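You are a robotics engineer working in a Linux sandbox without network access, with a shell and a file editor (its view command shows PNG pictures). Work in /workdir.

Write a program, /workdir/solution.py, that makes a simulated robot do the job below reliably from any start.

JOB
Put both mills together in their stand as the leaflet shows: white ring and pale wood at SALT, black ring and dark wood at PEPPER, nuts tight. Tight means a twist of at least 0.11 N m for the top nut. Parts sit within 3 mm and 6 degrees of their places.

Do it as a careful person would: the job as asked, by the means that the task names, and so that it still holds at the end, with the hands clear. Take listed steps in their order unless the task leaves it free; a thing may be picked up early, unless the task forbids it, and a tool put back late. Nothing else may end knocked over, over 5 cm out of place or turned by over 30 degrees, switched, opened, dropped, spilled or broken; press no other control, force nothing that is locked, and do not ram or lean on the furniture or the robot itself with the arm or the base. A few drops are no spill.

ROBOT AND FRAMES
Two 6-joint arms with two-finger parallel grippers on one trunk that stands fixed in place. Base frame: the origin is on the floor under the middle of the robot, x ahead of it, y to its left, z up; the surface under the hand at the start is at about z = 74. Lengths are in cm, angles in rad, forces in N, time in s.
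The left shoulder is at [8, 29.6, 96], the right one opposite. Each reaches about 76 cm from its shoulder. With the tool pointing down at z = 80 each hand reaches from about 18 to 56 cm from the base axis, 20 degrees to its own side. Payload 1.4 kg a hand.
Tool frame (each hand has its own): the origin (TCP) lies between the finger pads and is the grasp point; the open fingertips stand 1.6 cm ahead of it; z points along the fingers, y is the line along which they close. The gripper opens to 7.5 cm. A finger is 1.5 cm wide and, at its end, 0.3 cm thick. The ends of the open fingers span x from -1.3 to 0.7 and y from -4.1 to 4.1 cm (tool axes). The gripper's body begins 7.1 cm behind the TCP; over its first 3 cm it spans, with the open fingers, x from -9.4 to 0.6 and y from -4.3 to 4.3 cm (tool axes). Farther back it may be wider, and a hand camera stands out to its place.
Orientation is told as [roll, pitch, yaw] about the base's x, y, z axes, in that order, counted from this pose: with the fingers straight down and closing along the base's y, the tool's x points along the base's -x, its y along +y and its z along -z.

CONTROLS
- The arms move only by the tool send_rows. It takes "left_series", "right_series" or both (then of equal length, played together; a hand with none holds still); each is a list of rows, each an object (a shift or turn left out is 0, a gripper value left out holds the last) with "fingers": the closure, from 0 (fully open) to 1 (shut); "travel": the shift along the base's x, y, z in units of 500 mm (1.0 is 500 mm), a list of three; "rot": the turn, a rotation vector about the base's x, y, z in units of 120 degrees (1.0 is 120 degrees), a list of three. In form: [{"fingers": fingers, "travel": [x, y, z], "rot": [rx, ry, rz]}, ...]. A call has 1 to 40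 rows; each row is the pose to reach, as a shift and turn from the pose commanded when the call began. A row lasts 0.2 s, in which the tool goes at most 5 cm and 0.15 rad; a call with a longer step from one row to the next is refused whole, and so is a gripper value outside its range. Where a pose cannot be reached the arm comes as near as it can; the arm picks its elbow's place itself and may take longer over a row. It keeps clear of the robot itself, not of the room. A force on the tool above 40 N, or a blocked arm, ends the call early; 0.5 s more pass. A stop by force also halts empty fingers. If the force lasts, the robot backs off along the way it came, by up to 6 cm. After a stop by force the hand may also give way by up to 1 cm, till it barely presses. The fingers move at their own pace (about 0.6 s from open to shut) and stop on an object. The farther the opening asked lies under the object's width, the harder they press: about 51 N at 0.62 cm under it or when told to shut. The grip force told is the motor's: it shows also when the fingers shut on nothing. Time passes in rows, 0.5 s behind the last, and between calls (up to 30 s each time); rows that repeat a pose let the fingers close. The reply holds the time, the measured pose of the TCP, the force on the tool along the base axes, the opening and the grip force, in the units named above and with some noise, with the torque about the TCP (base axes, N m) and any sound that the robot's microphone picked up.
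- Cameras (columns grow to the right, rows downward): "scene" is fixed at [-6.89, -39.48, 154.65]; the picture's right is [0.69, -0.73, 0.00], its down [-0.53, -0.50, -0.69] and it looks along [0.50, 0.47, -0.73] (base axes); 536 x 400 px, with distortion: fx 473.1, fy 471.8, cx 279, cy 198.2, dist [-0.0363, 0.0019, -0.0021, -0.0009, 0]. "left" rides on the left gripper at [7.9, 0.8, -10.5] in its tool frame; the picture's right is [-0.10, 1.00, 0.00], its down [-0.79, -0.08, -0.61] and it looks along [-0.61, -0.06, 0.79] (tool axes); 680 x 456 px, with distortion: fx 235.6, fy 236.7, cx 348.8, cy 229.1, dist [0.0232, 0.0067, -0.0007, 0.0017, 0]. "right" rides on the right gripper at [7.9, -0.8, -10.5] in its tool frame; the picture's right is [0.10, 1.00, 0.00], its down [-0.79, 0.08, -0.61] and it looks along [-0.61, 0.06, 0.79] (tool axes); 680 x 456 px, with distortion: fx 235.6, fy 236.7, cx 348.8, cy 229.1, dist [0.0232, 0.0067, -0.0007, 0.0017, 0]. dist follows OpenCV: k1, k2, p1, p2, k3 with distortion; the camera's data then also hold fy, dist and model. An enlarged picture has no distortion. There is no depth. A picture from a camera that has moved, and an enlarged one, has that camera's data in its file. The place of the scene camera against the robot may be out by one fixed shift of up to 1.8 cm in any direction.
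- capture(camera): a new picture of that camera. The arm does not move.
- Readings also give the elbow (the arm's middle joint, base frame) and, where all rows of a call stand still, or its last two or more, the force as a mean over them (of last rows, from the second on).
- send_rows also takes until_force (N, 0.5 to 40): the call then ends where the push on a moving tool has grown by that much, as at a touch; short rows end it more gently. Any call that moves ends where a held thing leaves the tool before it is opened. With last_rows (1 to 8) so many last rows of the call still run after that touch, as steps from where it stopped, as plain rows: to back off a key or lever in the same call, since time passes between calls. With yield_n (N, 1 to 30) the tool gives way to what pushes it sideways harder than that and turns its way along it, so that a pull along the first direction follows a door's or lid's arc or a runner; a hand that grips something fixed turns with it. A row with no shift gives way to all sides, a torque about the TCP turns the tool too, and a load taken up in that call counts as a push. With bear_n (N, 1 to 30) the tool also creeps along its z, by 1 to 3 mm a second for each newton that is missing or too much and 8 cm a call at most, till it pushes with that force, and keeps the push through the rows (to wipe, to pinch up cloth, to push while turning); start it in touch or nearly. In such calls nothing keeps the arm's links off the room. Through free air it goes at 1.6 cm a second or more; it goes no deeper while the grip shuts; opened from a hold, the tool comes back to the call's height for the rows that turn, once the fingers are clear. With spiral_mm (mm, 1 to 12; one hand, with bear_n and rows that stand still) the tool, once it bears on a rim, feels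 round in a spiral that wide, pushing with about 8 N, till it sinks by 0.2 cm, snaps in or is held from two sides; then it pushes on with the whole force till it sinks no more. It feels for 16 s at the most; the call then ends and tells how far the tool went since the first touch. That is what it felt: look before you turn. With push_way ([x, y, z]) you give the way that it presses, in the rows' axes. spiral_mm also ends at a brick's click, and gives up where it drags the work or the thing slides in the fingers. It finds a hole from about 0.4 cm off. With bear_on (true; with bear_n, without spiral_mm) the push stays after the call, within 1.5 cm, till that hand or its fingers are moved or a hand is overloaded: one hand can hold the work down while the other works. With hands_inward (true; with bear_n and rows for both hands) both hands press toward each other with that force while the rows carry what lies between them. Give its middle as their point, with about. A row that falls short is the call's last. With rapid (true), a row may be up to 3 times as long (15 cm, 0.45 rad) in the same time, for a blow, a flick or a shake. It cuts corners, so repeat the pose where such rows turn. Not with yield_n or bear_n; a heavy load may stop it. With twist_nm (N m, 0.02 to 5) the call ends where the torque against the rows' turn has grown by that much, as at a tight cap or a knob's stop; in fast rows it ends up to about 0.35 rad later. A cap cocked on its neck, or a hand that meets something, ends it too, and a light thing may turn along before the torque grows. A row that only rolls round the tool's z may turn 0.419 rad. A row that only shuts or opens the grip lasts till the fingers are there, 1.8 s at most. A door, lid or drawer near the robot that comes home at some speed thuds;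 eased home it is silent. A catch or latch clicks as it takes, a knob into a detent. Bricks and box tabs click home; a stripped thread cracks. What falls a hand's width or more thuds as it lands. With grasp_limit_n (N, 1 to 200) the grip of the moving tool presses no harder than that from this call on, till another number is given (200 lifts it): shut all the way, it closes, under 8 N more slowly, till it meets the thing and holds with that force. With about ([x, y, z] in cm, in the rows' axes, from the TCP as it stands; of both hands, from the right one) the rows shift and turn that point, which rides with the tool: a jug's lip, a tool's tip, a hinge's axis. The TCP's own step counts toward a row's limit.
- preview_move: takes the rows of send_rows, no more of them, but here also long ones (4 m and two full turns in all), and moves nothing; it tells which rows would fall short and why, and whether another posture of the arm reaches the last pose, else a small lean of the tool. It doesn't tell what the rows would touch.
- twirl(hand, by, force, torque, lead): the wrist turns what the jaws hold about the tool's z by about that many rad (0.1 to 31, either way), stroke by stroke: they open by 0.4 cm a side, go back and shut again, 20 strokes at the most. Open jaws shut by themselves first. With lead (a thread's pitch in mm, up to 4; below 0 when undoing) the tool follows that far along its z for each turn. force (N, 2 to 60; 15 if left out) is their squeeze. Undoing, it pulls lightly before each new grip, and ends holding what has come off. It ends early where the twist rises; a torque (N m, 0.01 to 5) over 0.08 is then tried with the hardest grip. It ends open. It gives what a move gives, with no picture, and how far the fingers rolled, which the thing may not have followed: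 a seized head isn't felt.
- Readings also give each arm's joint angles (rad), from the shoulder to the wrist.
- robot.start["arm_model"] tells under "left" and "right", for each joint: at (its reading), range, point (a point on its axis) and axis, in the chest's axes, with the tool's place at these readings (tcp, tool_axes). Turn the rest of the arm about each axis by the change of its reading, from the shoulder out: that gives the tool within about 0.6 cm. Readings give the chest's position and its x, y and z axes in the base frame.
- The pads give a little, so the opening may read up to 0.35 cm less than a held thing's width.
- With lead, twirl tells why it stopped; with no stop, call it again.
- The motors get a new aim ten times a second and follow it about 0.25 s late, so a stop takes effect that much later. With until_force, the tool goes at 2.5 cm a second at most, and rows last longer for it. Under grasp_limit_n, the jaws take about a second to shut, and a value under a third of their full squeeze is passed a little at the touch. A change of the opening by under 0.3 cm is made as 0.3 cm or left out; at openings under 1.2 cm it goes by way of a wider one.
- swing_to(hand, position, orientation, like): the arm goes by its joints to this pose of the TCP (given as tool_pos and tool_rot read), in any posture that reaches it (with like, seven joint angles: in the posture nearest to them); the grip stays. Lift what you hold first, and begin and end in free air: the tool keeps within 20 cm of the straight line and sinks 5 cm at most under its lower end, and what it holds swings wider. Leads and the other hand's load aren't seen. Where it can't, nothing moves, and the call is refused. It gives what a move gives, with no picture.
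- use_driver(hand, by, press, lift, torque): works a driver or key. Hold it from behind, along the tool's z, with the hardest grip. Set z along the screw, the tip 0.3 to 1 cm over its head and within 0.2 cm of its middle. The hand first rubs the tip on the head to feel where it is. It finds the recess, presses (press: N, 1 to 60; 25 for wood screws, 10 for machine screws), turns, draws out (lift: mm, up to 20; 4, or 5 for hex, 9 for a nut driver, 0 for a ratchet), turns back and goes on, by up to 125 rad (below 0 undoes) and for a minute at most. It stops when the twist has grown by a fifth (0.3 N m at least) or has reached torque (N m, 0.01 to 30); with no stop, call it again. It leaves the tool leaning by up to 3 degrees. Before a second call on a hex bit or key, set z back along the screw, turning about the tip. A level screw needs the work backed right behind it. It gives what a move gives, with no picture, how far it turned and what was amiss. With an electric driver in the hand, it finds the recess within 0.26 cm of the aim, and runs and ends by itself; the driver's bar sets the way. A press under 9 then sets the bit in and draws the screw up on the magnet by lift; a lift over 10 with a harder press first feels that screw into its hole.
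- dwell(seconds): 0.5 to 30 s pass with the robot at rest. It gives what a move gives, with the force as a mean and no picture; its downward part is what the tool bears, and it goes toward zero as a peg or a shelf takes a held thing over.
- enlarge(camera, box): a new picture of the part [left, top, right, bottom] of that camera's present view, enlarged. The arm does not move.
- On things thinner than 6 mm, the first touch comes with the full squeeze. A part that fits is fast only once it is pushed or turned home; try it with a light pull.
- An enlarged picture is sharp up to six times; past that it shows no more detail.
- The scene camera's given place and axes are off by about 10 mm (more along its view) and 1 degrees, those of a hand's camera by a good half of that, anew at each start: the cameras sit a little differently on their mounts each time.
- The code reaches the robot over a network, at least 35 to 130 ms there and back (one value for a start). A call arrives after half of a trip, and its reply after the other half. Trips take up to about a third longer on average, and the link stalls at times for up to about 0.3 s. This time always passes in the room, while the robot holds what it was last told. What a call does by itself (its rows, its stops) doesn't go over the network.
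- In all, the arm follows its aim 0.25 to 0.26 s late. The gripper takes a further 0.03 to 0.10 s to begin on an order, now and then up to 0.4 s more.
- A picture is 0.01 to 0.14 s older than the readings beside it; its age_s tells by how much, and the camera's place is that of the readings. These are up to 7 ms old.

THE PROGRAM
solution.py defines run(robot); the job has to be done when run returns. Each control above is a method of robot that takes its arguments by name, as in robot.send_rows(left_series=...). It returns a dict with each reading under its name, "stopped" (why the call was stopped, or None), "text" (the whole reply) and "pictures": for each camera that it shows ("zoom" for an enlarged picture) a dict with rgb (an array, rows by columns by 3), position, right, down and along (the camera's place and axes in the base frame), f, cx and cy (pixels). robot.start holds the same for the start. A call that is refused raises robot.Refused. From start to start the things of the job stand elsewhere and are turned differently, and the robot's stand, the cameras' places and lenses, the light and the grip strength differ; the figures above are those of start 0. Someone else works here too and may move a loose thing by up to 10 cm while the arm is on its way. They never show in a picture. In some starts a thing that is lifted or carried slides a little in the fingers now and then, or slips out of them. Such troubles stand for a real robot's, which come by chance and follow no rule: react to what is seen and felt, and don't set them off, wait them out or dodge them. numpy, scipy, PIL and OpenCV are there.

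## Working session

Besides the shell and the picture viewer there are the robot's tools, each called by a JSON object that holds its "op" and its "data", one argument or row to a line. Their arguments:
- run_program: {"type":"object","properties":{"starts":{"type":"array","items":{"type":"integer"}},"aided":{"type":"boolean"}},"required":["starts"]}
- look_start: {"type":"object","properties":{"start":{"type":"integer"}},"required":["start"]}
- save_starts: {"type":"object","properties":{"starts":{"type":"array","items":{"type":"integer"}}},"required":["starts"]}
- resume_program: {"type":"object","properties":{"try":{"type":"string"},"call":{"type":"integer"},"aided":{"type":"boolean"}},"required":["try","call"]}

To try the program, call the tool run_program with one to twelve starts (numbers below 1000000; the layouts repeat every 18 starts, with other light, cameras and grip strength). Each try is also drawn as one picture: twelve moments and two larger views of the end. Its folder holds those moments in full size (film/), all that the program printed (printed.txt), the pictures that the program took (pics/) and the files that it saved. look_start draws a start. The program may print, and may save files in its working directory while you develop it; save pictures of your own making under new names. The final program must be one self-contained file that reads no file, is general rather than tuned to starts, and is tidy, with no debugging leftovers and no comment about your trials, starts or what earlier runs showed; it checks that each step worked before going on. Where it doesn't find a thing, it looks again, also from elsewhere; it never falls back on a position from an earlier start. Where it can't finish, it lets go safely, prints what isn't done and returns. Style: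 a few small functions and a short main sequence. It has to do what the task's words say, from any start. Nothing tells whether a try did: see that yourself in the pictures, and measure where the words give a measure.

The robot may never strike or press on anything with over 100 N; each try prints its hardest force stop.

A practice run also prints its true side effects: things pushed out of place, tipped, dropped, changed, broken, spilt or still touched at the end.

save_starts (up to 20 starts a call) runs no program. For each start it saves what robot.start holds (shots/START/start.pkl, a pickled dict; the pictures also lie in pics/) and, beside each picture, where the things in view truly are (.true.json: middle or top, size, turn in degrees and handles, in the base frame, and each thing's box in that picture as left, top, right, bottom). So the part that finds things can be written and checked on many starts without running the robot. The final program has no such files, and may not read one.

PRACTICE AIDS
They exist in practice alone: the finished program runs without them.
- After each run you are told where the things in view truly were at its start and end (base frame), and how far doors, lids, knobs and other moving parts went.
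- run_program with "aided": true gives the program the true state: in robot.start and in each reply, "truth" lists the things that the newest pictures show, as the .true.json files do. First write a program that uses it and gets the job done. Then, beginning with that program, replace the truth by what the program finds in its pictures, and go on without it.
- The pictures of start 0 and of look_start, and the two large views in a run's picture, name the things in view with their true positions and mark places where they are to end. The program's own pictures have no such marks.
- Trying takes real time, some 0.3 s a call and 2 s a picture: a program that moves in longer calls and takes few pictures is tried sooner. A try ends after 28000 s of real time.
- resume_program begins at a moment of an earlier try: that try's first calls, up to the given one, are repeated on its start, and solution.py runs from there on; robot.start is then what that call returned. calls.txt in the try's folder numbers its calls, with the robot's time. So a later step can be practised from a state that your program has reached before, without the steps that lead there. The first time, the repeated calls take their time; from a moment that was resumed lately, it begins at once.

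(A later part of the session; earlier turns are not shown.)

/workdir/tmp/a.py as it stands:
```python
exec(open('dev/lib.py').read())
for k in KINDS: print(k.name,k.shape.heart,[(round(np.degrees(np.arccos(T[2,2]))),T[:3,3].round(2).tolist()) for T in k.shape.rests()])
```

```bash
cd /workdir; cat src/80_handle.py src/84_mill.py src/86_fetch.py src/90_main.py
```

```text
# ---------------------------------------------------------------- looking at parts

def look_at(arm, part, margin=3.0):
    return arm.look(part.middle, max(part.kind.shape.height, 2 * part.kind.shape.radius) + margin)


def watch(bench, arm, points, work=None):
    """Takes the hand to where its camera sees the points; if the other hand is to go through the poses work,
    from their side and out of their way. Tells whether it got there."""
    aim, distance, dip, pan, nod = np.random.default_rng(0).uniform(
        [-np.pi, 22, 0.05, -0.25, -0.45], [np.pi, 48, 0.9, 0.25, -0.1], (8000, 5)).T
    eyes = np.mean(points, 0) - distance[:, None] * np.c_[np.cos(aim) * np.cos(dip), np.sin(aim) * np.cos(dip), -np.sin(dip)]
    tools = hand_pose(eyes, aim + pan, np.pi / 2 - dip - rad(37.5) - nod) @ shift(*-arm.mount[:3, 3])
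    q, room = joint_room(arm, tools)
    score, usable = -distance / 15 - (dip / 0.6) ** 2, (room > 1) & (tools[:, 2, 3] > 92)
    if work is not None:
        score -= ((abs(wrap(aim - np.arctan2(work[0, 1, 2], work[0, 0, 2]))) - np.pi / 2) / 0.5) ** 2
    best = np.flatnonzero(usable)[np.argsort(-score[usable])[:250]]
    if not len(best):
        return False
    busy = (arm.other, arm.other.pose if work is None else work)
    gaps = clearance(arm, tools[best], hand_balls(arm.width), bench.obstacles(arm_at=busy), q[best])
    sights = np.concatenate([p + unit(eyes[best] - p)[:, None] * np.arange(4.0, 20)[:, None] for p in points], 1)
    hidden = np.minimum(bench.obstacles().distance(np.pad(sights, ((0, 0), (0, 0), (0, 1)))) - 1, 0)
    order = np.argsort(-(score[best] + 1.5 * np.minimum(gaps - 5, 0) + 2 * hidden))
    return any(bench.try_to_go(arm, tools[best[k]]) for k in order[gaps[order] > 2.5][:12:3])


def go_and_look(bench, point, size):
    """A picture of the point from the nearer hand that can get a view of it."""
    for arm in sorted(bench.arms, key=lambda arm: norm(point - SHOULDERS[arm.side])):
        bench.park(arm.other)
        if watch(bench, arm, [point]):
            return arm.look(point, size)
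    raise Trouble("there is no view to be had")


def locate(bench, part, view, play):
    """Measures where a part rests, which may be off by about play."""
    for guess in (resting(part.kind.shape, part.pose, play), resting(part.kind.shape, part.pose, 2 * play + 0.2)):
        bench.measure([view], guess)
        if guess.qualities[0] > 0.6:
            part.pose = guess.pose
            return
    raise Trouble(f"the {part.kind.name} is not where it was")


def in_fingers(arm, play):
    """A guess for the held part, which may have slid by about play and swung between the pads."""
    pose, pivot = arm.part_pose, arm.pose @ shift(*arm.hold.point)
    arm.held.pose = pose
    return Guess(arm.held.kind.shape, pose, loose(pose, pivot, (play, 0.1, play), (0.02, play / 3, 0.02)))


def check_grip(bench, arm):
    """Measures how the part lies in the fingers."""
    guesses, part = [in_fingers(arm, play) for play in (0.15, 0.6)], arm.held
    view = look_at(arm, part, 4.0)
    for guess in guesses:
        bench.measure([view], guess)
    best = guesses[int(guesses[1].qualities[0] > guesses[0].qualities[0] + 0.03)]
    if not best.seen or abs(arm.width - part.kind.width) > 0.6:
        raise Trouble(f"the {part.kind.name} is not properly in the hand")
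    part.pose, arm.in_hand = best.pose, inv(arm.pose) @ best.pose


def find_square(arm):
    """Measures how the square foot of the held spindle is turned."""
    pose = arm.part_pose
    view = arm.look(pose[:3, 3], 6)
    fits = [Fit(view, SPINDLE.foot, pose @ spin(2, turn), spread([0.03] * 3, 0.002, 0.002, 0.08), view.fingers)
            for turn in rad(np.arange(-45, 45, 10))]
    best = max(fits, key=lambda fit: fit.quality)
    if best.quality < 0.5:
        raise Trouble("the spindle's foot was not made out")
    arm.in_hand = arm.in_hand @ spin(2, yaw_of(inv(pose) @ best.pose))


# ---------------------------------------------------------------- picking up and setting down

def lift(bench, arm):
    """Lifts the held part off the table, or straight up out of a mill."""
    foot = arm.part_pose[:3, 3]
    in_mill = any(norm((bench.socket(mill) - foot)[:2]) < 1.5 for mill in bench.mills)
    arm.move(shift(z=max(arm.held.kind.entry + 2 - foot[2], 0) if in_mill else LIFT) @ arm.pose, 0.8)


def pick_up(bench, move):
    """Closes in on the part, looking at it, and takes it. Tells False if it turns out to need another move."""
    arm, part, release = move.arm, move.part, inv(move.grip)
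    bench.park(arm.other)
    arm.open_to(part.kind.opening)
    bench.go(arm, part.pose @ release @ shift(z=-BACK_OFF))
    for play, back in ((0.6, BACK_OFF - 1.5), (0.2, 1.2), (0.12, 0.0)):
        locate(bench, part, look_at(arm, part, 3 + 6 * play), play)
        if back > 2 and ease_at(bench, arm, part, part.pose, move.grip[None])[0, 0] < 0:
            return False
        goal = part.pose @ release @ shift(z=-back)
        arm.move(goal)
    arm.settle(goal, move.hold.point, 0.12)
    arm.grip(part.kind.force)
    arm.held, arm.hold, arm.in_hand = part, move.hold, inv(arm.pose) @ part.pose
    lift(bench, arm)
    check_grip(bench, arm)
    return True


def lower(arm, place):
    """Lowers the held part straight down to the place; tells how far above it something stopped it."""
    above = arm.part_pose[2, 3] - place[2, 3]
    while above > 0.1:
        arm.move(arm.holding(shift(z=max(above - 1.5, -0.3)) @ place), 0.5, touching=True)
        before, above = above, arm.part_pose[2, 3] - place[2, 3]
        if above > before - 0.1:
            break
    return above


def let_go(arm):
    arm.relax()
    arm.held.pose = arm.part_pose
    arm.open_to(arm.held.kind.opening)
    arm.held = None
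    arm.move(arm.pose @ shift(z=-BACK_OFF))


def set_down(bench, arm, places):
    """Puts the held part on the table, at the first of the places that the hand gets to."""
    part = arm.held
    for place in places:
        table = ease_at(bench, arm, part, place, arm.in_hand[None])[0]
        place = place @ spin(2, TURNS[table.argmax()])
        if table.max() > 0 and bench.try_to_go(arm, arm.holding(shift(z=LIFT) @ place)):
            lower(arm, shift(z=-0.3) @ place)
            let_go(arm)
            part.pose = place
            return
    raise Trouble(f"there is no place for the {part.kind.name}")


def put_aside(bench, arm):
    """Stands the held part on a free spot near by, or else lays it there."""
    set_down(bench, arm, [place for lying in (False, True) for place in free_places(bench, arm.held, arm.part_pose[:3, 3], lying)])


# ---------------------------------------------------------------- putting parts into a mill

def landmarks(bench, mill, kind):
    """Guesses for what shows where a part of this kind goes in, the telling one first, and that point on it."""
    if kind is SPINDLES:
        return [Guess(STAND, bench.stand, spread([0.1] * 3, [0.002] * 3))], mill.socket
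    below = {BARRELS: [RINGS], HEADS: [SPINDLES, BARRELS], NUTS: [HEADS]}[kind]
    guesses = []
    for part in map(mill.parts.get, below):
        lean = 0.012 if part.kind is SPINDLES else 0.008
        guesses.append(Guess(part.kind.shape, part.pose, spread(0.1, 0.1, 0.1, lean, lean, 0.01), 0.4 if part.kind is SPINDLES else 0.05))
    return guesses, UP * (kind.gate - below[0].seat)


def find_gate(bench, hands, mill, gate):
    """Looks from the hands at the held part and at the place where it goes in; returns that place."""
    arm, kind = hands[0], hands[0].held.kind
    size = {SPINDLES: 9, BARRELS: 13, HEADS: 12, NUTS: 9}[kind]
    middle = gate + UP * {SPINDLES: 1.5, BARRELS: 3.5, HEADS: -1.0, NUTS: -1.5}[kind]
    held, (marks, point) = in_fingers(arm, 0.12), landmarks(bench, mill, kind)
    bench.measure([hand.look(middle, size) for hand in hands], held, *marks)
    if not marks[0].seen:
        raise Trouble(f"the place for the {kind.name} was not seen")
    arm.in_hand = inv(arm.pose) @ held.pose
    return carry(marks[0].pose, point[None])[0]


def shoulder_turn(arm, point, depth):
    """The turn of the joints that lowers the point by the shoulder alone, which strays least."""
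    return np.array([0, depth / (norm(point[:2] - SHOULDERS[arm.side][:2]) - 2), 0, 0, 0, 0])


def enter(bench, hands, mill, yaw):
    """Pecks till the held part has gone into its close fit; returns where that is."""
    arm, kind = hands[0], hands[0].held.kind
    gate, inside = np.r_[bench.socket(mill)[:2], kind.gate], 0.13 if kind is NUTS else 0.3

    def over(height):
        return arm.pose_at(arm.joints_for(arm.holding(upright(gate, yaw))) - shoulder_turn(arm, gate, height))

    for attempt in range(10):
        arm.move(over(0.9))
        if attempt % 3 == 2:
            check_grip(bench, arm)
        arm.settle(over(0.7), arm.in_hand[:3, 3], 0.12)
        gate = find_gate(bench, hands, mill, gate)
        arm.settle(over(0.6), arm.in_hand[:3, 3], 0.05)
        for depth in (arm.part_pose[2, 3] - gate[2] + 0.6, 0.7):
            arm.drive(arm.joints + np.outer([0.4, 0.7, 1], shoulder_turn(arm, gate, depth)), touching=True)
            if arm.part_pose[2, 3] < gate[2] - inside:
                return gate
    raise Trouble(f"the {kind.name} would not go in")


def push_home(arm, place):
    """Lowers the held part to its place, and tries again from a little higher if it catches on the way."""
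    for _ in range(4):
        above = lower(arm, place)
        if above < 0.35:
            return
        arm.move(arm.holding(shift(z=above + 0.5) @ place))
        arm.settle(arm.holding(shift(z=above + 0.4) @ place), arm.in_hand[:3, 3], 0.08)
    raise Trouble(f"the {arm.held.kind.name} would not go home")


def put_in(bench, arm, mill):
    """Puts the held part into the mill. Tells False if the hand can't, the way that it holds the part."""
    part, kind = arm.held, arm.held.kind
    if kind is SPINDLES:
        find_square(arm)
    table = ease_in(bench, arm, part, mill, arm.in_hand[None])[0]
    turn = table[::QUARTER].argmax() * QUARTER if kind is SPINDLES else table.argmax()
    if table[turn] < 0:
        return False
    axis, yaw, low = bench.socket(mill)[:2], yaw_of(bench.stand) + TURNS[turn], lowest(kind, arm.in_hand)

    def at(height):
        return shift(*axis, height) @ spin(2, yaw)

    bench.go(arm, arm.holding(at(kind.entry + 2)))
    work = arm.holding(at(np.linspace(kind.entry + 2, low, 3)))
    watched = kind.gate and watch(bench, arm.other, at(np.array([kind.gate + 0.5, kind.gate - 0.5]))[:, :3, 3], work)
    hands = [arm, arm.other] if watched else [arm]
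    check_grip(bench, arm)
    if kind.entry != kind.gate:
        arm.move(arm.holding(at(kind.entry + 1)))
        arm.settle(arm.holding(at(kind.entry + 1)), arm.in_hand[:3, 3], 0.15)
        push_home(arm, at(kind.gate + 1.5 if kind.gate else low + 0.3))
    if kind.gate:
        axis = enter(bench, hands, mill, yaw)[:2]
    if kind is NUTS:
        hands = [arm]
        bench.park(arm.other)
        run = clockwise_run(nut_ease(bench, arm, mill, arm.in_hand[None]))[0, turn]
        stroke(arm, at(arm.part_pose[2, 3]), TURNS[:max(run, 2)])
    elif kind.gate:
        push_home(arm, at(low))
    let_go(arm)
    part.pose = at(part.foot[2] if kind is NUTS else kind.seat)
    if not sits(bench, mill, part, [look_at(hand, part) for hand in hands]):
        raise Trouble(f"the {kind.name} does not sit right")
    mill.parts[kind] = part
    return True


def sits(bench, mill, part, views):
    """Measures a part that is on the mill's axis, and tells whether it is home; a nut may still be on its way."""
    guess = Guess(part.kind.shape, part.pose, spread(0.12, 0.12, 0.45, 0.03, 0.03, 0.03))
    bench.measure(views, guess)
    off = guess.pose[:3, 3] - bench.in_mill(mill, part.kind.seat)[:3, 3]
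    home = (guess.seen and norm(off[:2]) < 0.6 and guess.pose[2, 2] > np.cos(rad(5))
            and -0.45 < off[2] < (1.2 if part.kind is NUTS else 0.45))
    if part.kind is NUTS or not home:
        part.pose = guess.pose
    return home


# ---------------------------------------------------------------- screwing the nuts on

TIGHT, SCREW_GRIP, NUT_OPENING = 0.2, 30, 3.6


def nut_ease(bench, arm, mill, grips):
    way = bench.in_mill(mill, np.array([TIP, NUTS.seat]))
    return ease(arm, way, grips, NUTS.opening, bench.obstacles([arm.held, *mill.parts.values()]))


def stroke(arm, start, turns):
    """Turns the nut clockwise from its pose start, pressing lightly; tells whether the twist rose to TIGHT."""
    return arm.follow(arm.holding(shift(z=-0.15) @ start @ spin(2, -turns[1:])), touching=True, twist_nm=TIGHT) == "twist"


def gap_under_nut(bench, arm, mill):
    """Measures the nut and the head; returns how far they are apart."""
    head, nut = mill.parts[HEADS], mill.parts[NUTS]
    guesses = [Guess(part.kind.shape, part.pose, spread(0.1, 0.1, 0.12, 0.015, 0.015, 0.01)) for part in (nut, head)]
    bench.measure([arm.look(nut.foot - UP, 9)], *guesses)
    if not guesses[0].seen:
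        raise Trouble("the nut is not on its spindle")
    nut.pose, head.pose = (guess.pose for guess in guesses)
    return nut.foot[2] - head.foot[2] - HEAD.height


def screw_on(bench, mill):
    """Turns the nut stroke by stroke till it is down on the head and the twist has risen."""
    nut, grips = mill.parts[NUTS], grips_of(NUTS.mill_holds)
    tables = np.array([nut_ease(bench, arm, mill, grips) for arm in bench.arms])
    runs = clockwise_run(tables - 3.0)
    scores = runs - np.array([[hold.cost] for hold in NUTS.mill_holds]) * 6 + 0.1 * tables
    side, choice, turn = np.unravel_index(scores.argmax(), scores.shape)
    arm, hold, turns = bench.arms[side], NUTS.mill_holds[choice], TURNS[:runs[side, choice, turn]]
    if len(turns) < 4:
        raise Trouble("no hand can turn the nut")
    yaw, arm.in_hand, idle = yaw_of(bench.stand) + TURNS[turn], hold.pose, 0
    bench.park(arm.other)
    arm.open_to(NUT_OPENING)
    bench.go(arm, arm.holding(upright(nut.foot, yaw)) @ shift(z=-BACK_OFF))
    gap_under_nut(bench, arm, mill)
    arm.move(arm.holding(upright(nut.foot, yaw)))
    for _ in range(int(rad(3300) / turns[-1])):
        gap = gap_under_nut(bench, arm, mill)
        start, idle = upright(nut.foot, yaw), idle + (gap < 0.03)
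        arm.settle(arm.holding(start), hold.point, 0.12)
        arm.grip(SCREW_GRIP if idle < 5 else 1.5 * SCREW_GRIP)
        gripped = abs(arm.width - NUTS.width) < 0.25
        mill.tight = gripped and stroke(arm, start, turns) and gap < 0.12
        arm.relax()
        arm.open_to(NUT_OPENING)
        if mill.tight:
            break
        turned = wrap(yaw - yaw_of(arm.part_pose) - np.pi / 2) + np.pi / 2
        arm.follow(arm.holding(start @ spin(2, -np.linspace(turned, 0, 12)[1:])))
    arm.move(arm.pose @ shift(z=-BACK_OFF))
    if not mill.tight:
        raise Trouble("the nut does not get tight")


# ---------------------------------------------------------------- fetching a nut from beyond the fingers' reach

def drag_way(start, end):
    """A barrel's poses: down over the point start, along the table to the point end, and up."""
    return shift(*np.transpose([start + 3 * UP, start, (start + end) / 2, end, end + 3 * UP]))


def drag_ease(bench, arm, barrel, nut, end, grips):
    return ease(arm, drag_way(nut.foot, end), grips, BARRELS.opening, bench.obstacles([barrel, nut]))


def drags(bench, nut):
    """Moves that take a barrel so that it can pull the nut to a place where the fingers get at it."""
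    grips = grips_of(BARRELS.holds)
    takes = [(barrel, np.array([ease_at(bench, arm, barrel, barrel.pose, grips) for arm in bench.arms]))
             for barrel in bench.loose(BARRELS)]
    for length, heading in grid([7, 10, 13], rad(np.arange(90, 271, 15))):
        end = nut.foot + length * np.array([np.cos(heading), np.sin(heading), 0])
        short = shift(*(end + unit(nut.foot - end) * 2.5))
        if max(ease_at(bench, arm, nut, short, grips_of(NUTS.mill_holds)).max() for arm in bench.arms) < 3:
            continue
        track = placed_balls(shift(*np.linspace(nut.foot, end, 8).T), BARRELS.balls)
        for barrel, here in takes:
            if bench.obstacles([barrel, nut]).distance(track, table=False).min() > 1.2:
                yield Move(bench, barrel, here, np.array([drag_ease(bench, arm, barrel, nut, end, grips) for arm in bench.arms]), end)


def fetch(bench, nut):
    """Sets a barrel over the nut like a cup, pulls it closer, and puts the barrel back."""
    locate(bench, nut, go_and_look(bench, nut.middle, 10), 0.6)
    move = best_of(drags(bench, nut))
    if not move:
        raise Trouble("the nut is out of reach")
    arm, barrel, home = move.arm, move.part, move.part.pose
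    if not pick_up(bench, move):
        return
    table = drag_ease(bench, arm, barrel, nut, move.place, arm.in_hand[None])[0]
    if table.max() > 0:
        way = drag_way(nut.foot, move.place) @ spin(2, TURNS[table.argmax()])
        bench.go(arm, arm.holding(way[0]))
        check_grip(bench, arm)
        arm.settle(arm.holding(way[0]), arm.in_hand[:3, 3], 0.15)
        above = lower(arm, shift(z=-0.5) @ way[1]) - 0.5
        if above < 0.8:
            arm.move(arm.holding(shift(z=above + 0.1) @ way[3]), 0.5, touching=True)
            nut.pose = shift(*(move.place + 0.85 * unit(nut.foot - move.place)))
        arm.move(shift(z=3) @ arm.pose, 0.6)
    set_down(bench, arm, [home, *free_places(bench, barrel, home[:3, 3])])


# ---------------------------------------------------------------- the job

def take_stock(bench, mill, count):
    """Sees which parts are in the mill, where at most so many are expected."""
    view = go_and_look(bench, bench.socket(mill) + 7 * UP, 22)
    others = [part for part in bench.parts if norm((part.foot - bench.socket(mill))[:2]) > 2]
    for count in range(count, -1, -1):
        mill.parts = {kind: Part(kind, mill.pale if kind in COLOURED else None, bench.in_mill(mill, kind.seat)) for kind in KINDS[:count]}
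        bench.parts = others + list(mill.parts.values())
        if count and sits(bench, mill, bench.parts[-1], [view]):
            break
    mill.tight &= NUTS in mill.parts


def survey(bench):
    """Finds the leaflet and all the parts afresh."""
    views = [view for arm in bench.arms for place in SURVEY for view in glance(bench, arm, place)]
    if bench.table is None:
        bench.table = bare_map(views, TABLE + 0.2)
        bench.leaflet = leaflet_in(bench.table)
    recheck_stand(bench, views)
    for mill in bench.mills:
        if mill.parts or mill is bench.current:
            take_stock(bench, mill, min(len(mill.parts) + (mill is bench.current), len(KINDS)))
    bench.parts, bench.current = [part for mill in bench.mills for part in mill.parts.values()], None
    for fallen in (False, True):
        gather(bench, views, fallen)
    bench.known = True


def free_hands(bench):
    """Puts down what the hands still hold, and takes them away from the things."""
    for arm in bench.arms:
        if arm.held and arm.width > arm.held.kind.width / 2:
            lift(bench, arm)
            put_aside(bench, arm)
        arm.held = None
        bench.park(arm)


def add_part(bench, mill, kind):
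    """Takes a part of that kind to the mill, or one step towards that."""
    parts = [part for part in bench.loose(kind) if part.pale in (None, mill.pale)]
    moves = list(filter(None, (choose(bench, part, mill) for part in parts)))
    if not moves:
        raise Trouble(f"no {kind.name} for the {mill.name} mill is within reach")
    move = max(moves, key=lambda move: move.score + 2 * (move.place is None))
    if not pick_up(bench, move):
        return
    if move.place is not None:
        set_down(bench, move.arm, [move.place])
    else:
        bench.current = mill
        if not put_in(bench, move.arm, mill):
            put_aside(bench, move.arm)
        bench.current = None


def out_of_reach(bench, nut):
    grips = grips_of(NUTS.mill_holds)
    return nut.stands and max(ease(arm, nut.pose[None], grips, NUTS.opening, bench.obstacles(bench.parts)).max() for arm in bench.arms) < 0


def next_step(bench):
    """Does the next thing that is to be done, in the leaflet's order. Tells True once all is seen to be done."""
    if bench.stand is None:
        return calibrate(bench)
    if not bench.known:
        free_hands(bench)
        return survey(bench)
    for kind in KINDS:
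        for mill in bench.mills:
            if kind not in mill.parts:
                far = [nut for nut in bench.loose(NUTS) if kind is BARRELS and out_of_reach(bench, nut)]
                return fetch(bench, far[0]) if far else add_part(bench, mill, kind)
            if kind is NUTS and not mill.tight:
                return screw_on(bench, mill)
    for mill in bench.mills:
        take_stock(bench, mill, len(KINDS))
    return all(mill.tight for mill in bench.mills)


def run(robot):
    bench, troubles = Bench(robot), 0
    for arm in bench.arms:
        measure_mount(arm)
    for _ in range(60):
        try:
            if troubles > 10 or next_step(bench):
                break
        except (Trouble, robot.Refused) as trouble:
            print(f"Looking again: {trouble}.")
            bench.known, troubles = False, troubles + 1
    try:
        free_hands(bench)
    except (Trouble, robot.Refused) as trouble:
        print(f"The hands are not clear: {trouble}.")
    for mill in bench.mills:
        lacking = [kind.name for kind in KINDS if kind not in mill.parts] + ["tightening"] * (not mill.tight)
        print(f"The {mill.name} mill " + (f"lacks: {', '.join(lacking)}." if lacking else "is together and tight."))
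```

```bash
cd /workdir; cat dev/hooks.py dev/lib.py dev/fake.py build.sh; ls runs | tail -20; ls runs/017_start0 | head
```

```text
# ======================= dev hooks
import pickle, time, traceback, io
np.set_printoptions(precision=2, suppress=True, linewidth=220)
LOG = []; _T0 = time.time(); _N = {'pic': 0, 'call': 0}; _LINK = []; _B = []
_TXT = open('log.txt', 'w')
def dbg(*a):
    t = _LINK[0].now['clock'] if _LINK else 0
    print(f"[{_N['call']:4d} p{_N['pic']:3d} {t:6.1f}]", *a, file=_TXT, flush=True)
def save_log(): pickle.dump(LOG, open('log.pkl', 'wb'))
_call = Link.call
def call(self, control, **a):
    if not _LINK: _LINK.append(self)
    r = _call(self, control, **a); _N['call'] += 1
    if control in ('enlarge', 'capture'): _N['pic'] += 1
    LOG.append(dict(kind='call', n=_N['call'], control=control, side=[k for k in a if 'series' in k], opts={k: v for k, v in a.items() if 'series' not in k},
                    now={k: v for k, v in r.items() if k not in ('pictures', 'arm_model')}))
    if r['stopped']: dbg('STOPPED', control, r['stopped'])
    for line in r['text'].split('\n'):
        if any(w in line.lower() for w in ('sound', 'thud', 'crack', 'click', 'short', 'heard')): dbg('TEXT', line[:200])
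    return r
Link.call = call
def shape_name(s):
    if isinstance(s, Fingers): return ('Fingers', 2 * s.half)
    if s is SPINDLE.foot: return 'FOOT'
    for k, v in globals().items():
        if v is s and k.isupper(): return k
_view = View.__init__
def view_init(self, picture, pose, arm):
    _view(self, picture, pose, arm); self.index = _N['pic'] - 1
    LOG.append(dict(kind='view', index=self.index, pose=pose, truth=_LINK[0].now.get('truth'), side=arm.side, reading=arm.reading, slack=arm.slack,
                    tool=arm.pose, width=arm.width, table_tint=arm.table_tint, fingers=[(shape_name(h), p) for h, p in self.fingers]))
View.__init__ = view_init
_fit = Fit.__init__
def fit_init(self, view, shape, T, cov, hiders=()):
    _fit(self, view, shape, T, cov, hiders)
    LOG.append(dict(kind='fit', index=view.index, cam=view.pose, shape=shape_name(shape), T=T, cov=cov, hiders=[(shape_name(h), p) for h, p in hiders],
                    pose=self.pose, post=self.cov, quality=self.quality, visible=self.visible))
Fit.__init__ = fit_init
def truth(word): return [t for t in (_LINK[0].now.get('truth') or []) if word in t['name']]
_G = [np.zeros(3)]
def tr_of(word, near):
    c = truth(word)
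    return min(c, key=lambda t: norm(np.array(t['centre']) + _G[0] - near)) if c else None
def tshow(part, tag, arm=None):
    P = arm.part_pose if arm else part.pose; mid = carry(P, part.kind.shape.middle[None])[0]; t = tr_of(part.kind.name, mid)
    s = f"  {tag:7s} {part.kind.name} foot {P[:3, 3]} ax {np.degrees(P[:2, 2]).round(1)}"
    if t: s += f" | err {mid - _G[0] - t['centre']} z {t['foot_top_z'][0]} tilt {t['tilt']} yaw {t['yaw']}"
    if part.kind is SPINDLES: s += f" myyaw {np.degrees(yaw_of(P)):.1f}"
    if arm: s += f" | w {arm.width} F {np.round(arm.read('ft_force')).astype(int)}"
    dbg(s)
def traced(name, after=None, before=None):
    f = globals()[name]
    def g(*a, **k):
        n = _N['call']
        if before: before(*a, **k)
        r = f(*a, **k)
        if after: after(r, _N['call'] - n, *a, **k)
        return r
    globals()[name] = g
_settle = Arm.settle
def settle(self, goal, point, within, tries=10):
    n = _N['call']; r = _settle(self, goal, point, within, tries); off = displacement(self.pose @ shift(*point), goal @ shift(*point))
    LOG.append(dict(kind='settle', ok=r, n=_N['call'] - n, within=within, off=off))
    if not r: dbg('   settle failed; off mm', off[:3] * 10, 'deg', np.degrees(off[3:]))
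    return r
Arm.settle = settle
_measure = measure; _QUIET = [0]
def measure(views, guesses, hiders):
    before, cams = [g.pose for g in guesses], [v.pose for v in views]; _measure(views, guesses, hiders)
    if not _QUIET[0]:
        dbg('    m', [v.index for v in views], *[f"{shape_name(g.shape)} q{np.round(g.qualities, 2)} d{displacement(b @ shift(*g.shape.middle), g.pose @ shift(*g.shape.middle))[:3].round(2)}" for g, b in zip(guesses, before)],
            *[f"cam{((v.pose @ inv(c) @ shift(*guesses[0].middle))[:3, 3] - guesses[0].middle).round(2)}" for v, c in list(zip(views, cams))[1:]])
def after_cal(r, n, bench):
    st = [t for e in LOG if e['kind'] == 'view' for t in e['truth'] or [] if 'stand' in t['name']]
    dbg('CAL stand', bench.stand[:3, 3], np.degrees(yaw_of(bench.stand)).round(1), 'salt', bench.mills[0].socket, 'truth', st and (st[-1]['centre'], st[-1]['yaw']))
    if st: _G[0] = np.r_[bench.stand[:2, 3] - st[-1]['centre'][:2], 0]
traced('calibrate', after_cal)
_observe = Calibration.observe
def observe(self, arm):
    b = arm.pose; ok = _observe(self, arm); f = [e for e in LOG if e['kind'] == 'fit'][-1]; d = displacement(b, arm.pose)
    dbg('  cal', arm.side, ok, 'q %.2f vis %.2f' % (f['quality'], f['visible']), 'shift', d[:3], np.degrees(d[3:])); return ok
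Calibration.observe = observe
traced('measure_mount', lambda r, n, arm: dbg('mount', arm.side, arm.mount[:3, 3] - arm.given_mount[:3, 3], np.round([e['quality'] for e in LOG if e['kind'] == 'fit'][-3:], 2), 'tint', arm.table_tint))
traced('gather', lambda *a: _QUIET.__setitem__(0, 0), lambda *a: _QUIET.__setitem__(0, 1))
traced('survey', lambda r, n, b: dbg('SURVEY', [(p.kind.name[:2] + {None: '', True: 'P', False: 'D'}[None if p.pale is None else bool(p.pale)], *p.foot[:2].round(1).tolist(), *([] if p.stands else ['tilt', int(np.degrees(np.arccos(p.pose[2, 2])))])) for p in b.parts], 'missing', [k.name for k in b.missing()], 'leaflet', b.leaflet is not NO_LEAFLET))
traced('pick_up', lambda r, n, b, m: r or dbg('  replan'), lambda b, m: dbg('PICK', m.part.kind.name, m.arm.side, m.part.foot, 'angle', np.degrees(np.arccos(-m.hold.pose[2, 2])).round(), 'score %.1f' % m.score, 'to', None if m.place is None else m.place if m.place.ndim == 1 else m.place[:3, 3]))
traced('put_in', lambda r, n, b, arm, mill: dbg('  put_in', r), lambda b, arm, mill: dbg('PUT', arm.held.kind.name, mill.name, b.socket(mill)))
traced('locate', lambda r, n, b, part, view, play: play < 0.15 and tshow(part, 'locate'))
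traced('check_grip', lambda r, n, bench, arm: tshow(arm.held, 'grip', arm))
traced('find_square', lambda r, n, arm: (dbg('   square', [(round(float(np.degrees(wrap(yaw_of(e['pose']), np.pi / 2)))), round(float(e['quality']), 2)) for e in sorted([e for e in LOG if e['kind'] == 'fit'][-9:], key=lambda e: -e['quality'])[:5]]), tshow(arm.held, 'square', arm)))
traced('find_gate', lambda r, n, b, hands, mill, gate: dbg('   gate', r, 'from socket', (r - b.socket(mill))[:2]))
traced('enter', lambda r, n, b, hands, *a: tshow(hands[0].held, 'in', hands[0]))
traced('lower', lambda r, n, arm, place: dbg('   lower', n, 'above %.2f' % r, 'off', (arm.part_pose - place)[:2, 3]))
traced('watch', lambda r, n, b, arm, *a: dbg('   watch', r, arm.side, arm.pose[:3, 3]))
traced('sits', lambda r, n, b, mill, part, v: tshow(part, f'sits {r}'))
traced('stroke', lambda r, n, arm, start, turns: dbg('   stroke', r, len(turns), 'Tz', arm.read('ft_torque')[2], 'w', arm.width, 'F', np.round(arm.read('ft_force')).astype(int), 'left', np.degrees(wrap(yaw_of(arm.part_pose) - yaw_of(start) + turns[-1])).round(), [(t['foot_top_z'][0], t['yaw'], t['tilt']) for t in [tr_of('nut', start[:3, 3])] if t]))
traced('gap_under_nut', lambda r, n, *a: dbg('   gap %.2f' % r))
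traced('screw_on', None, lambda b, mill: dbg('SCREW', mill.name))
traced('set_down', lambda r, n, *a: dbg('  set down'))
traced('fetch', None, lambda b, nut: dbg('FETCH', nut.foot))
traced('take_stock', lambda r, n, b, mill, c: dbg('STOCK', mill.name, c, '->', len(mill.parts)))
def state_of(b):
    idx = lambda p: next((i for i, q in enumerate(b.parts) if q is p), None)
    return dict(arms=[dict(errors=a.errors, slack=a.slack, ahead=a.ahead, mount=a.mount, given_mount=a.given_mount, table_tint=a.table_tint) for a in b.arms],
                parts=[(KINDS.index(p.kind), p.pale, p.pose) for p in b.parts], stand=b.stand, leaflet=b.leaflet, known=b.known,
                table=None if b.table is None else (b.table[::4, ::4] * 100).astype(np.int8), G=_G[0],
                mills=[dict(socket=m.socket, tight=m.tight, parts=[idx(p) for p in m.parts.values()]) for m in b.mills],
                held=[a.held and (idx(a.held), a.held.kind.holds.index(a.hold), a.in_hand) for a in b.arms], current=b.current and b.mills.index(b.current))
_next = next_step; MAX_TROUBLE = [3]
def next_step(b):
    LOG.append(dict(kind='state', call=_N['call'], state=state_of(b))); save_log()
    try: return _next(b)
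    except Trouble as t:
        dbg('TROUBLE', t, '@', [f.name for f in traceback.extract_tb(t.__traceback__) if f.name not in ('g', 'next_step')]); MAX_TROUBLE[0] -= 1
        if MAX_TROUBLE[0] < 0: return True
        raise
_run = run
def run(robot):
    try: _run(robot)
    except Exception: dbg(traceback.format_exc()); print(traceback.format_exc()[-400:])
    finally: save_log(); dbg('END real', round(time.time() - _T0))
import glob,json,pickle,sys,os,time
for f in sorted(glob.glob('/workdir/src/*.py')): exec(compile(open(f).read(),f,'exec'))
np.set_printoptions(precision=2, suppress=True, linewidth=220)
class _A: table_tint=None; width=0; pose=shift(0,0,-100)
NOARM=_A(); NOARM.other=NOARM
def load_pic(f):
    c=json.load(open(f[:-4]+'.json')); c['rgb']=cv2.imread(f)[:,:,::-1]; return c
def load_view(f,pose=None):
    c=load_pic(f); return View(c,camera_pose(c) if pose is None else pose,NOARM)
def draw(view,items,z=1):
    im=cv2.resize(view.rgb.astype(np.uint8)[:,:,::-1].copy(),None,fx=z,fy=z,interpolation=cv2.INTER_CUBIC)
    for shape,T,col,*h in items:
        tr=Trace(view,shape,T,h[0] if h else ())
        for u,v in tr.pixels: cv2.circle(im,(int(((u+.5)*z-.5)*16),int(((v+.5)*z-.5)*16)),14,col,-1,cv2.LINE_AA,4)
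    return im
def label(im,t):
    for k,l in enumerate(t.split('\n')):
        cv2.putText(im,l,(4,16+18*k),0,0.55,(0,0,0),3,cv2.LINE_AA); cv2.putText(im,l,(4,16+18*k),0,0.55,(0,255,255),1,cv2.LINE_AA)
    return im
def sheet(ims,out,cols=3,scale=1.0):
    ims=[cv2.resize(i,None,fx=scale,fy=scale,interpolation=cv2.INTER_AREA) if scale!=1 else i for i in ims]
    h=max(i.shape[0] for i in ims); w=max(i.shape[1] for i in ims); rows=-(-len(ims)//cols)
    S=np.zeros((rows*h,cols*w,3),np.uint8)
    for k,i in enumerate(ims): S[k//cols*h:k//cols*h+i.shape[0],k%cols*w:k%cols*w+i.shape[1]]=i
    cv2.imwrite(out,S)
from scipy.spatial import cKDTree
def measured_edges(view,shape,T,width=2.0,hiders=()):
    tr=Trace(view,shape,T,hiders); where,st=tr.peaks(view,int(3*width+2))
    w=st*np.exp(-0.5*(where/width)**2); j=w.argmax(1); i=np.arange(len(j)); k=w[i,j]>0.25
    return (tr.pixels+where[i,j][:,None]*tr.normals)[k],tr.normals[k]
def edge_res(view,shape,T,px,nn):
    eye=carry(inv(T),view.eye[None])[0]; sc=view.f/norm(eye-shape.middle)
    P,Tg,_=shape.edges(eye,1.5/sc); W=carry(T,P); u=view.project(W); a=unit(view.project(W+1e-3*Tg@T[:3,:3].T)-u); n=a[:,::-1]*[1,-1]
    f=lambda u,n:np.c_[u,4*(n[:,0]**2-n[:,1]**2),8*n[:,0]*n[:,1]]
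    j=cKDTree(f(u,n)).query(f(px,nn))[1]; sg=np.sign((n[j]*nn).sum(1))
    return ((px-u[j])*n[j]).sum(1)*sg,sc
def fit_shape(make,x0,sd,obs,rounds=4,widths=(3,2,1.5,1.2)):
    """obs: list of [view,T,cov,hiders]; Schur-complement Gauss-Newton"""
    x=np.array(x0,float); x0=x.copy(); sd=np.array(sd,float)*np.ones(len(x)); T0=[o[1].copy() for o in obs]
    for w in widths:
        E=[measured_edges(o[0],make(x),o[1],w,o[3]) for o in obs]
        for it in range(2):
            H=np.diag(1/sd**2); g=-(x-x0)/sd**2; back=[]; allr=[]
            shapes=[make(x+np.eye(len(x))[k]*0.004) for k in range(len(x))]; sh=make(x)
            for o,(px,nn),t0 in zip(obs,E,T0):
                v,T,cov=o[:3]
                if len(px)<10: back.append(None); continue
                r,sc=edge_res(v,sh,T,px,nn); allr.append(r)
                A=np.stack([(edge_res(v,s,T,px,nn)[0]-r)/0.004 for s in shapes],-1); A=np.clip(A,-3*sc,3*sc)
                B=np.stack([(edge_res(v,sh,T@from_twist(d*5e-4),px,nn)[0]-r)/5e-4 for d in np.eye(6)],-1)
                wt=1/(1+(r/(w/2))**2)/0.7**2
                Hb=(B.T*wt)@B+inv(cov); gb=-(B.T*wt)@r-inv(cov)@to_twist(inv(t0)@T); C=(A.T*wt)@B
                H+=(A.T*wt)@A-C@inv(Hb)@C.T; g+=-(A.T*wt)@r-C@inv(Hb)@gb; back.append((Hb,gb,C))
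            dx=np.linalg.solve(H,g); x+=dx
            for o,b in zip(obs,back):
                if b: o[1]=o[1]@from_twist(np.linalg.solve(b[0],b[1]-b[2].T@dx))
        print('w',w,'med',np.median(abs(np.concatenate(allr))).round(3),np.round(x,3).tolist())
    print('sd',np.sqrt(np.diag(inv(H))).round(3).tolist())
    return x
class Run:
    def __init__(s,d):
        s.d=d if d.startswith('/') else '/workdir/runs/'+d; s.log=pickle.load(open(s.d+'/log.pkl','rb'))
        s.files=[f for f in sorted(glob.glob(s.d+'/pics/*.png'),key=lambda f:int(os.path.basename(f).split('_')[0])) if not os.path.basename(f).startswith('000')]
        s.views={e['index']:e for e in s.log if e['kind']=='view'}; s.fits=[e for e in s.log if e['kind']=='fit']
    def view(s,i,pose=None):
        e=s.views[i]; v=load_view(s.files[i],e['pose'] if pose is None else pose)
        for k in ('side','reading','slack','tool','width','index','truth','table_tint'): setattr(v,k,e.get(k))
        v.fingers=[(get_shape(n),p) for n,p in e['fingers']] if 'fingers' in e else [(Fingers(v.width),v.tool)]
        return v
    def show(s,e,z=1,extra=()):
        v=s.view(e['index'],e['cam']); h=[(get_shape(n),p) for n,p in e['hiders']]; sh=get_shape(e['shape'])
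        return label(draw(v,[(sh,e['T'],(255,200,0),h),(sh,e['pose'],(0,0,255),h),*extra],z),f"{s.d[-12:]} p{e['index']} {e['shape']} q{e['quality']:.2f} v{e['visible']:.2f}")
def get_shape(n): return Fingers(n[1]) if isinstance(n,tuple) else SPINDLE.foot if n=='FOOT' else globals()[n]
def survey_views(s):
    r=Run(f'008_start{s}'); cal=[e for e in r.log if e['kind']=='cal'][-1]; out=[]
    for i,e in r.views.items():
        if e.get('tag')=='survey':
            err=cal['x'][3:].reshape(2,-1)[int(e['side']=='right')]
            tool=true_pose(e['side'],e['reading'],err,e['slack']); v=r.view(i,tool@cal['mounts'][e['side']][0]); v.tool=tool; v.raw=e['pose']; v.fingers=[(Fingers(v.width),tool)]; out.append(v)
    for side in SHOULDERS:
        V=[v for v in out if v.side==side]; t=np.median(tints(np.vstack([v.rgb[:300:4,::4] for v in V[:2]+V[6:8]])).reshape(-1,3),0)
        for v in V: v.table_tint=t
    return out
def things(s): return json.load(open(f'/workdir/shots/{s}/pics/000_scene.true.json'))['things']

class FakeRobot:
    def __init__(s,n): s.start=pickle.load(open(f'/workdir/shots/{n}/start.pkl','rb'))
def true_stand(s):
    t=[t for t in things(s) if 'stand' in t['name']][0]; return upright([*t['centre'][:2],76],rad(t['yaw']))

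def true_bench(s):
    b=Bench(FakeRobot(s)); b.stand=true_stand(s); T=things(s)
    b.mills[0].socket,b.mills[1].socket=STAND.SOCKETS
    for k in KINDS:
        for t in T:
            if k.name in t['name']:
                if t.get('tilt',0)>20: print('   tilted',t)
                b.parts.append(Part(k,None,upright([*t['centre'][:2],TABLE],rad(t['yaw']))))
    b.table=np.ones(CELLS.shape[:2],np.float32)
    M=pickle.load(open('/workdir/tmp/maps.pkl','rb'))
    if s in M: b.table,b.leaflet=M[s]
    else: b.leaflet=block(shift(200,0,TABLE),(20,100,27))
    return b
"""Kinematic stand-in for the robot: checks that a program runs (no physics, blank pictures, all fits succeed)."""
import pickle,json,numpy as np,sys,os
from scipy.spatial.transform import Rotation as Rot
class Fake:
    class Refused(Exception): pass
    def __init__(s,n):
        s.start=pickle.load(open(f'/workdir/shots/{n}/start.pkl','rb')); s.start['truth']=json.load(open(f'/workdir/shots/{n}/pics/000_scene.true.json'))['things']
        s.r={k:v for k,v in s.start.items() if k!='pictures'}; s.strokes=0; s.r['stopped']=None
    def send_rows(s,left_series=None,right_series=None,**k):
        for h,rows in (('left',left_series),('right',right_series)):
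            if not rows: continue
            assert len(rows)<=40
            t=np.array([[0]*3]+[r['travel'] for r in rows])*50; w=Rot.from_rotvec(np.array([[0]*3]+[r['rot'] for r in rows])*np.radians(120))
            assert np.linalg.norm(np.diff(t,axis=0),axis=1).max()<5 and (w[1:]*w[:-1].inv()).magnitude().max()<0.15
            s.r[h+'_tool_pos']=list(s.r[h+'_tool_pos']+t[-1]); s.r[h+'_tool_rot']=list((w[-1]*Rot.from_euler('xyz',s.r[h+'_tool_rot'])).as_euler('xyz'))
            if 'fingers' in rows[-1]: s.r[h+'_width']=(2.07 if abs(s.r[h+'_width']-3.6)<.01 else s.r[h+'_width']-2.4) if 'grasp_limit_n' in k else 7.5*(1-rows[-1]['fingers'])
            s.r['clock']+=0.2*len(rows)+.5
        s.strokes+='twist_nm' in k
        return dict(s.r,pictures={},stopped='twist' if 'twist_nm' in k and s.strokes%4==0 else None)
    def enlarge(s,camera,box):
        p=dict(s.start['pictures'][camera]); z=680/(box[2]-box[0]); p.update(f=p['f']*z,cx=(p['cx']-box[0])*z,cy=(p['cy']-box[1])*z)
        return dict(s.r,pictures={'zoom':p})
os.makedirs('/workdir/tmp/fake',exist_ok=True); os.chdir('/workdir/tmp/fake'); n=int(sys.argv[1])
g={}; exec(compile(open('/workdir/solution.py').read(),'solution.py','exec'),g); R=Fake(n)
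def fit(self,view,shape,T,cov,hiders=()): self.pose,self.cov,self.quality,self.visible=T,cov*.01,.9,1.
g['_fit']=fit; g['lead']=lambda side,q,trend:0*q
st=[t for t in R.start['truth'] if 'stand' in t['name']][0]
def find_stand(b):
    b.mills[0].socket,b.mills[1].socket=g['STAND'].SOCKETS; return b.arms[0],g['upright']([*st['centre'][:2],76],np.radians(st['yaw']))
g['find_stand']=find_stand; g['Calibration'].solve=lambda s:None
def gather(b,views,fallen):
    if fallen: return
    M=pickle.load(open('/workdir/tmp/maps.pkl','rb'))
    if n in M: b.table,b.leaflet=M[n]
    else: b.table=b.table*0+1; b.leaflet=g['block'](g['shift'](200,0,74),(20,100,27)) if n!=13 else g['block'](g['upright']([73.7,-50.4,87],np.radians(-38)),(10,21.5,14))
    for k in g['KINDS']:
        for i,t in enumerate([t for t in R.start['truth'] if k.name in t['name']]):
            P=g['upright']([*t['centre'][:2],74],np.radians(t['yaw']))
            if t['tilt']>20: P=g['upright']([*t['centre'][:2],0],np.radians(float(sys.argv[2])))@k.shape.lying()
            b.parts.append(g['Part'](k,bool(i) if k in g['COLOURED'] else None,P))
g['gather']=gather; gap=g['gap_under_nut']; g['gap_under_nut']=lambda *a:gap(*a)*0; g['leaflet_in']=lambda bare:g['NO_LEAFLET']
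g['Guess'].seen=True
g['run'](R); print('clock',R.r['clock'])
#!/bin/bash
# ./build.sh            -> final solution ; ./build.sh dev/a.py dev/b.py -> dev build with extras appended
cd /workdir; cat src/*.py "$@" > solution.py; python3 -m py_compile solution.py && wc -l solution.py
010_start8
011_start0
011_start2
011_start5
012_start1
012_start3
013_start1
014_start0
014_start2
014_start5
014_start8
015_start5
017_start0
017_start13
017_start14
017_start2
017_start4
017_start5
017_start8
017_start9
calls.txt
film
film.png
log.pkl
log.txt
pics
printed.txt
solution.py
```

```bash
cd /workdir; for s in 0 2 5 9; do echo == $s; grep -E "SCREW|stroke|gap|STOPPED|TEXT" runs/017_start$s/log.txt | cut -c1-150 | awk '/SCREW/{print;next} /STOPPED|TEXT/{print;next} /stroke True/{print prev; print; next} {prev=$0}' ; grep -c stroke runs/017_start$s/log.txt; tail -1 runs/017_start$s/log.txt; done
```

```text
== 0
[ 166 p 76  237.3] TEXT left hand out of reach, approached as far as the arm can: row 6 (row 6: joint 4 at its end (1 is at the shoulder); short by 2.
[ 453 p156  599.0] SCREW salt
[ 579 p174  843.5] STOPPED send_rows stopped in row 16 (left hand): the torque grew by the amount asked; the commanded pose is now the measured one
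[ 577 p174  835.8]    gap -0.10
[ 579 p174  843.5]    stroke True 18 Tz -0.03 w 2.02 F [5 0 2] left 29.0 [(89.4, 161.0, 0)]
[ 631 p186  927.0] SCREW pepper
[ 752 p203 1159.6] STOPPED send_rows stopped in row 13 (left hand): the torque grew by the amount asked; the commanded pose is now the measured one
[ 749 p203 1152.4]    gap -0.10
[ 752 p203 1159.6]    stroke True 19 Tz 0.08 w 2.04 F [1 0 0] left 43.0 [(89.4, -178.0, 1)]
35
[ 760 p205 1178.8] END real 1822
== 2
[ 105 p 57  174.9] TEXT left hand out of reach, approached as far as the arm can: row 27 (row 27: the arm would meet the other arm; short by 1.2 cm an
[ 379 p128  547.9] SCREW salt
[ 488 p145  777.2] STOPPED send_rows stopped in row 17 (left hand): the torque grew by the amount asked; the commanded pose is now the measured one
[ 485 p145  768.8]    gap -0.09
[ 488 p145  777.2]    stroke True 19 Tz 0.02 w 2.04 F [-2  1  0] left 24.0 [(89.4, -108.0, 0)]
[ 520 p153  825.0] SCREW pepper
[ 632 p170 1060.8] STOPPED send_rows stopped in row 13 (left hand): the torque grew by the amount asked; the commanded pose is now the measured one
[ 628 p170 1052.6]    gap -0.09
[ 632 p170 1060.8]    stroke True 19 Tz -0.01 w 2.01 F [ 3 -2  2] left 48.0 [(89.4, -19.0, 0)]
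34
[ 640 p172 1074.3] END real 1690
== 5
[ 445 p155  617.8] SCREW salt
[ 584 p174  886.9] STOPPED send_rows stopped in row 11 (left hand): the torque grew by the amount asked; the commanded pose is now the measured one
[ 582 p174  881.0]    gap -0.09
[ 584 p174  886.9]    stroke True 17 Tz 0.01 w 2.02 F [ 1 -1  0] left 51.0 [(89.4, 107.0, 0)]
[ 615 p182  934.7] SCREW pepper
[ 721 p199 1166.1] STOPPED send_rows stopped in row 11 (left hand): the torque grew by the amount asked; the commanded pose is now the measured one
[ 717 p199 1158.1]    gap -0.09
[ 721 p199 1166.1]    stroke True 19 Tz 0.0 w 2.05 F [ 3 -2  2] left 62.0 [(89.4, 168.0, 0)]
36
[ 729 p201 1182.4] END real 1787
== 9
[  61 p 32  104.6] TEXT left hand out of reach, approached as far as the arm can: row 6 (row 6: joint 4 at its end (1 is at the shoulder); short by 1.
[ 415 p134  599.5] SCREW salt
[ 534 p151  838.8] STOPPED send_rows stopped in row 12 (left hand): the torque grew by the amount asked; the commanded pose is now the measured one
[ 531 p151  831.5]    gap -0.11
[ 534 p151  838.8]    stroke True 19 Tz 0.03 w 2.05 F [ 1 -1 -1] left 55.0 [(89.4, -91.0, 0)]
[ 570 p159  893.0] SCREW pepper
[ 713 p178 1162.0] STOPPED send_rows stopped in row 11 (left hand): the torque grew by the amount asked; the commanded pose is now the measured one
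[ 709 p178 1154.5]    gap -0.09
[ 713 p178 1162.0]    stroke True 17 Tz 0.02 w 2.03 F [ 1 -1  0] left 48.0 [(89.4, -77.0, 1)]
36
[ 721 p180 1178.9] END real 1734
```

```bash
cd /workdir; grep -A60 "SCREW salt" runs/017_start0/log.txt | grep -E "stroke|gap|STOP|SCREW" | cut -c1-170 | head -50
```

```text
[ 453 p156  599.0] SCREW salt
[ 456 p157  607.9]    gap 0.47
[ 458 p158  609.7]    gap 0.46
[ 461 p158  617.5]    stroke False 18 Tz 0.04 w 2.06 F [-10   1  -2] left -0.0 [(90.0, -20.0, 1)]
[ 465 p159  624.4]    gap 0.42
[ 468 p159  631.1]    stroke False 18 Tz 0.05 w 2.08 F [ 2 -1  1] left -0.0 [(89.9, -147.0, 1)]
[ 472 p160  637.9]    gap 0.39
[ 476 p160  645.6]    stroke False 18 Tz 0.09 w 2.06 F [ 2 -1 -1] left 0.0 [(89.9, 87.0, 1)]
[ 480 p161  652.5]    gap 0.35
[ 483 p161  659.1]    stroke False 18 Tz 0.05 w 2.06 F [-6  0 -3] left -0.0 [(89.9, -41.0, 1)]
[ 487 p162  666.0]    gap 0.32
[ 490 p162  672.9]    stroke False 18 Tz 0.06 w 2.08 F [ 4 -2  1] left 0.0 [(89.8, -168.0, 0)]
[ 494 p163  680.0]    gap 0.28
[ 497 p163  686.7]    stroke False 18 Tz 0.08 w 2.06 F [-8  1  1] left 0.0 [(89.8, 64.0, 1)]
[ 501 p164  693.4]    gap 0.26
[ 505 p164  701.0]    stroke False 18 Tz 0.07 w 2.1 F [-7  1  0] left 0.0 [(89.8, -63.0, 1)]
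[ 509 p165  707.9]    gap 0.21
[ 513 p165  715.5]    stroke False 18 Tz 0.08 w 2.02 F [-7  2  1] left 1.0 [(89.7, 170.0, 2)]
[ 517 p166  722.4]    gap 0.17
[ 520 p166  729.2]    stroke False 18 Tz 0.07 w 2.1 F [-4  1  1] left 1.0 [(89.7, 43.0, 0)]
[ 524 p167  736.0]    gap 0.14
[ 529 p167  744.5]    stroke False 18 Tz 0.04 w 2.04 F [-4  1  1] left 0.0 [(89.7, -84.0, 1)]
[ 533 p168  751.3]    gap 0.09
[ 535 p168  757.6]    stroke False 18 Tz 0.07 w 2.1 F [-8  1 -4] left -0.0 [(89.6, 149.0, 1)]
[ 539 p169  764.4]    gap 0.07
[ 542 p169  771.5]    stroke False 18 Tz 0.11 w 2.04 F [-7  1  0] left -0.0 [(89.6, 22.0, 1)]
[ 546 p170  778.4]    gap 0.05
[ 549 p170  785.2]    stroke False 18 Tz 0.03 w 2.1 F [-7  2 -1] left -0.0 [(89.5, -106.0, 1)]
[ 553 p171  792.1]    gap 0.02
[ 557 p171  800.1]    stroke False 18 Tz 0.04 w 2.06 F [-7  1 -2] left -0.0 [(89.5, 127.0, 1)]
[ 561 p172  806.9]    gap -0.01
[ 564 p172  813.6]    stroke False 18 Tz 0.04 w 2.1 F [-8  0  0] left 0.0 [(89.5, 2.0, 1)]
[ 568 p173  820.5]    gap -0.06
[ 573 p173  829.0]    stroke False 18 Tz 0.07 w 2.06 F [-10   2   0] left 1.0 [(89.4, -124.0, 1)]
[ 577 p174  835.8]    gap -0.10
[ 579 p174  843.5] STOPPED send_rows stopped in row 16 (left hand): the torque grew by the amount asked; the commanded pose is now the measured one
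[ 579 p174  843.5]    stroke True 18 Tz -0.03 w 2.02 F [5 0 2] left 29.0 [(89.4, 161.0, 0)]
```

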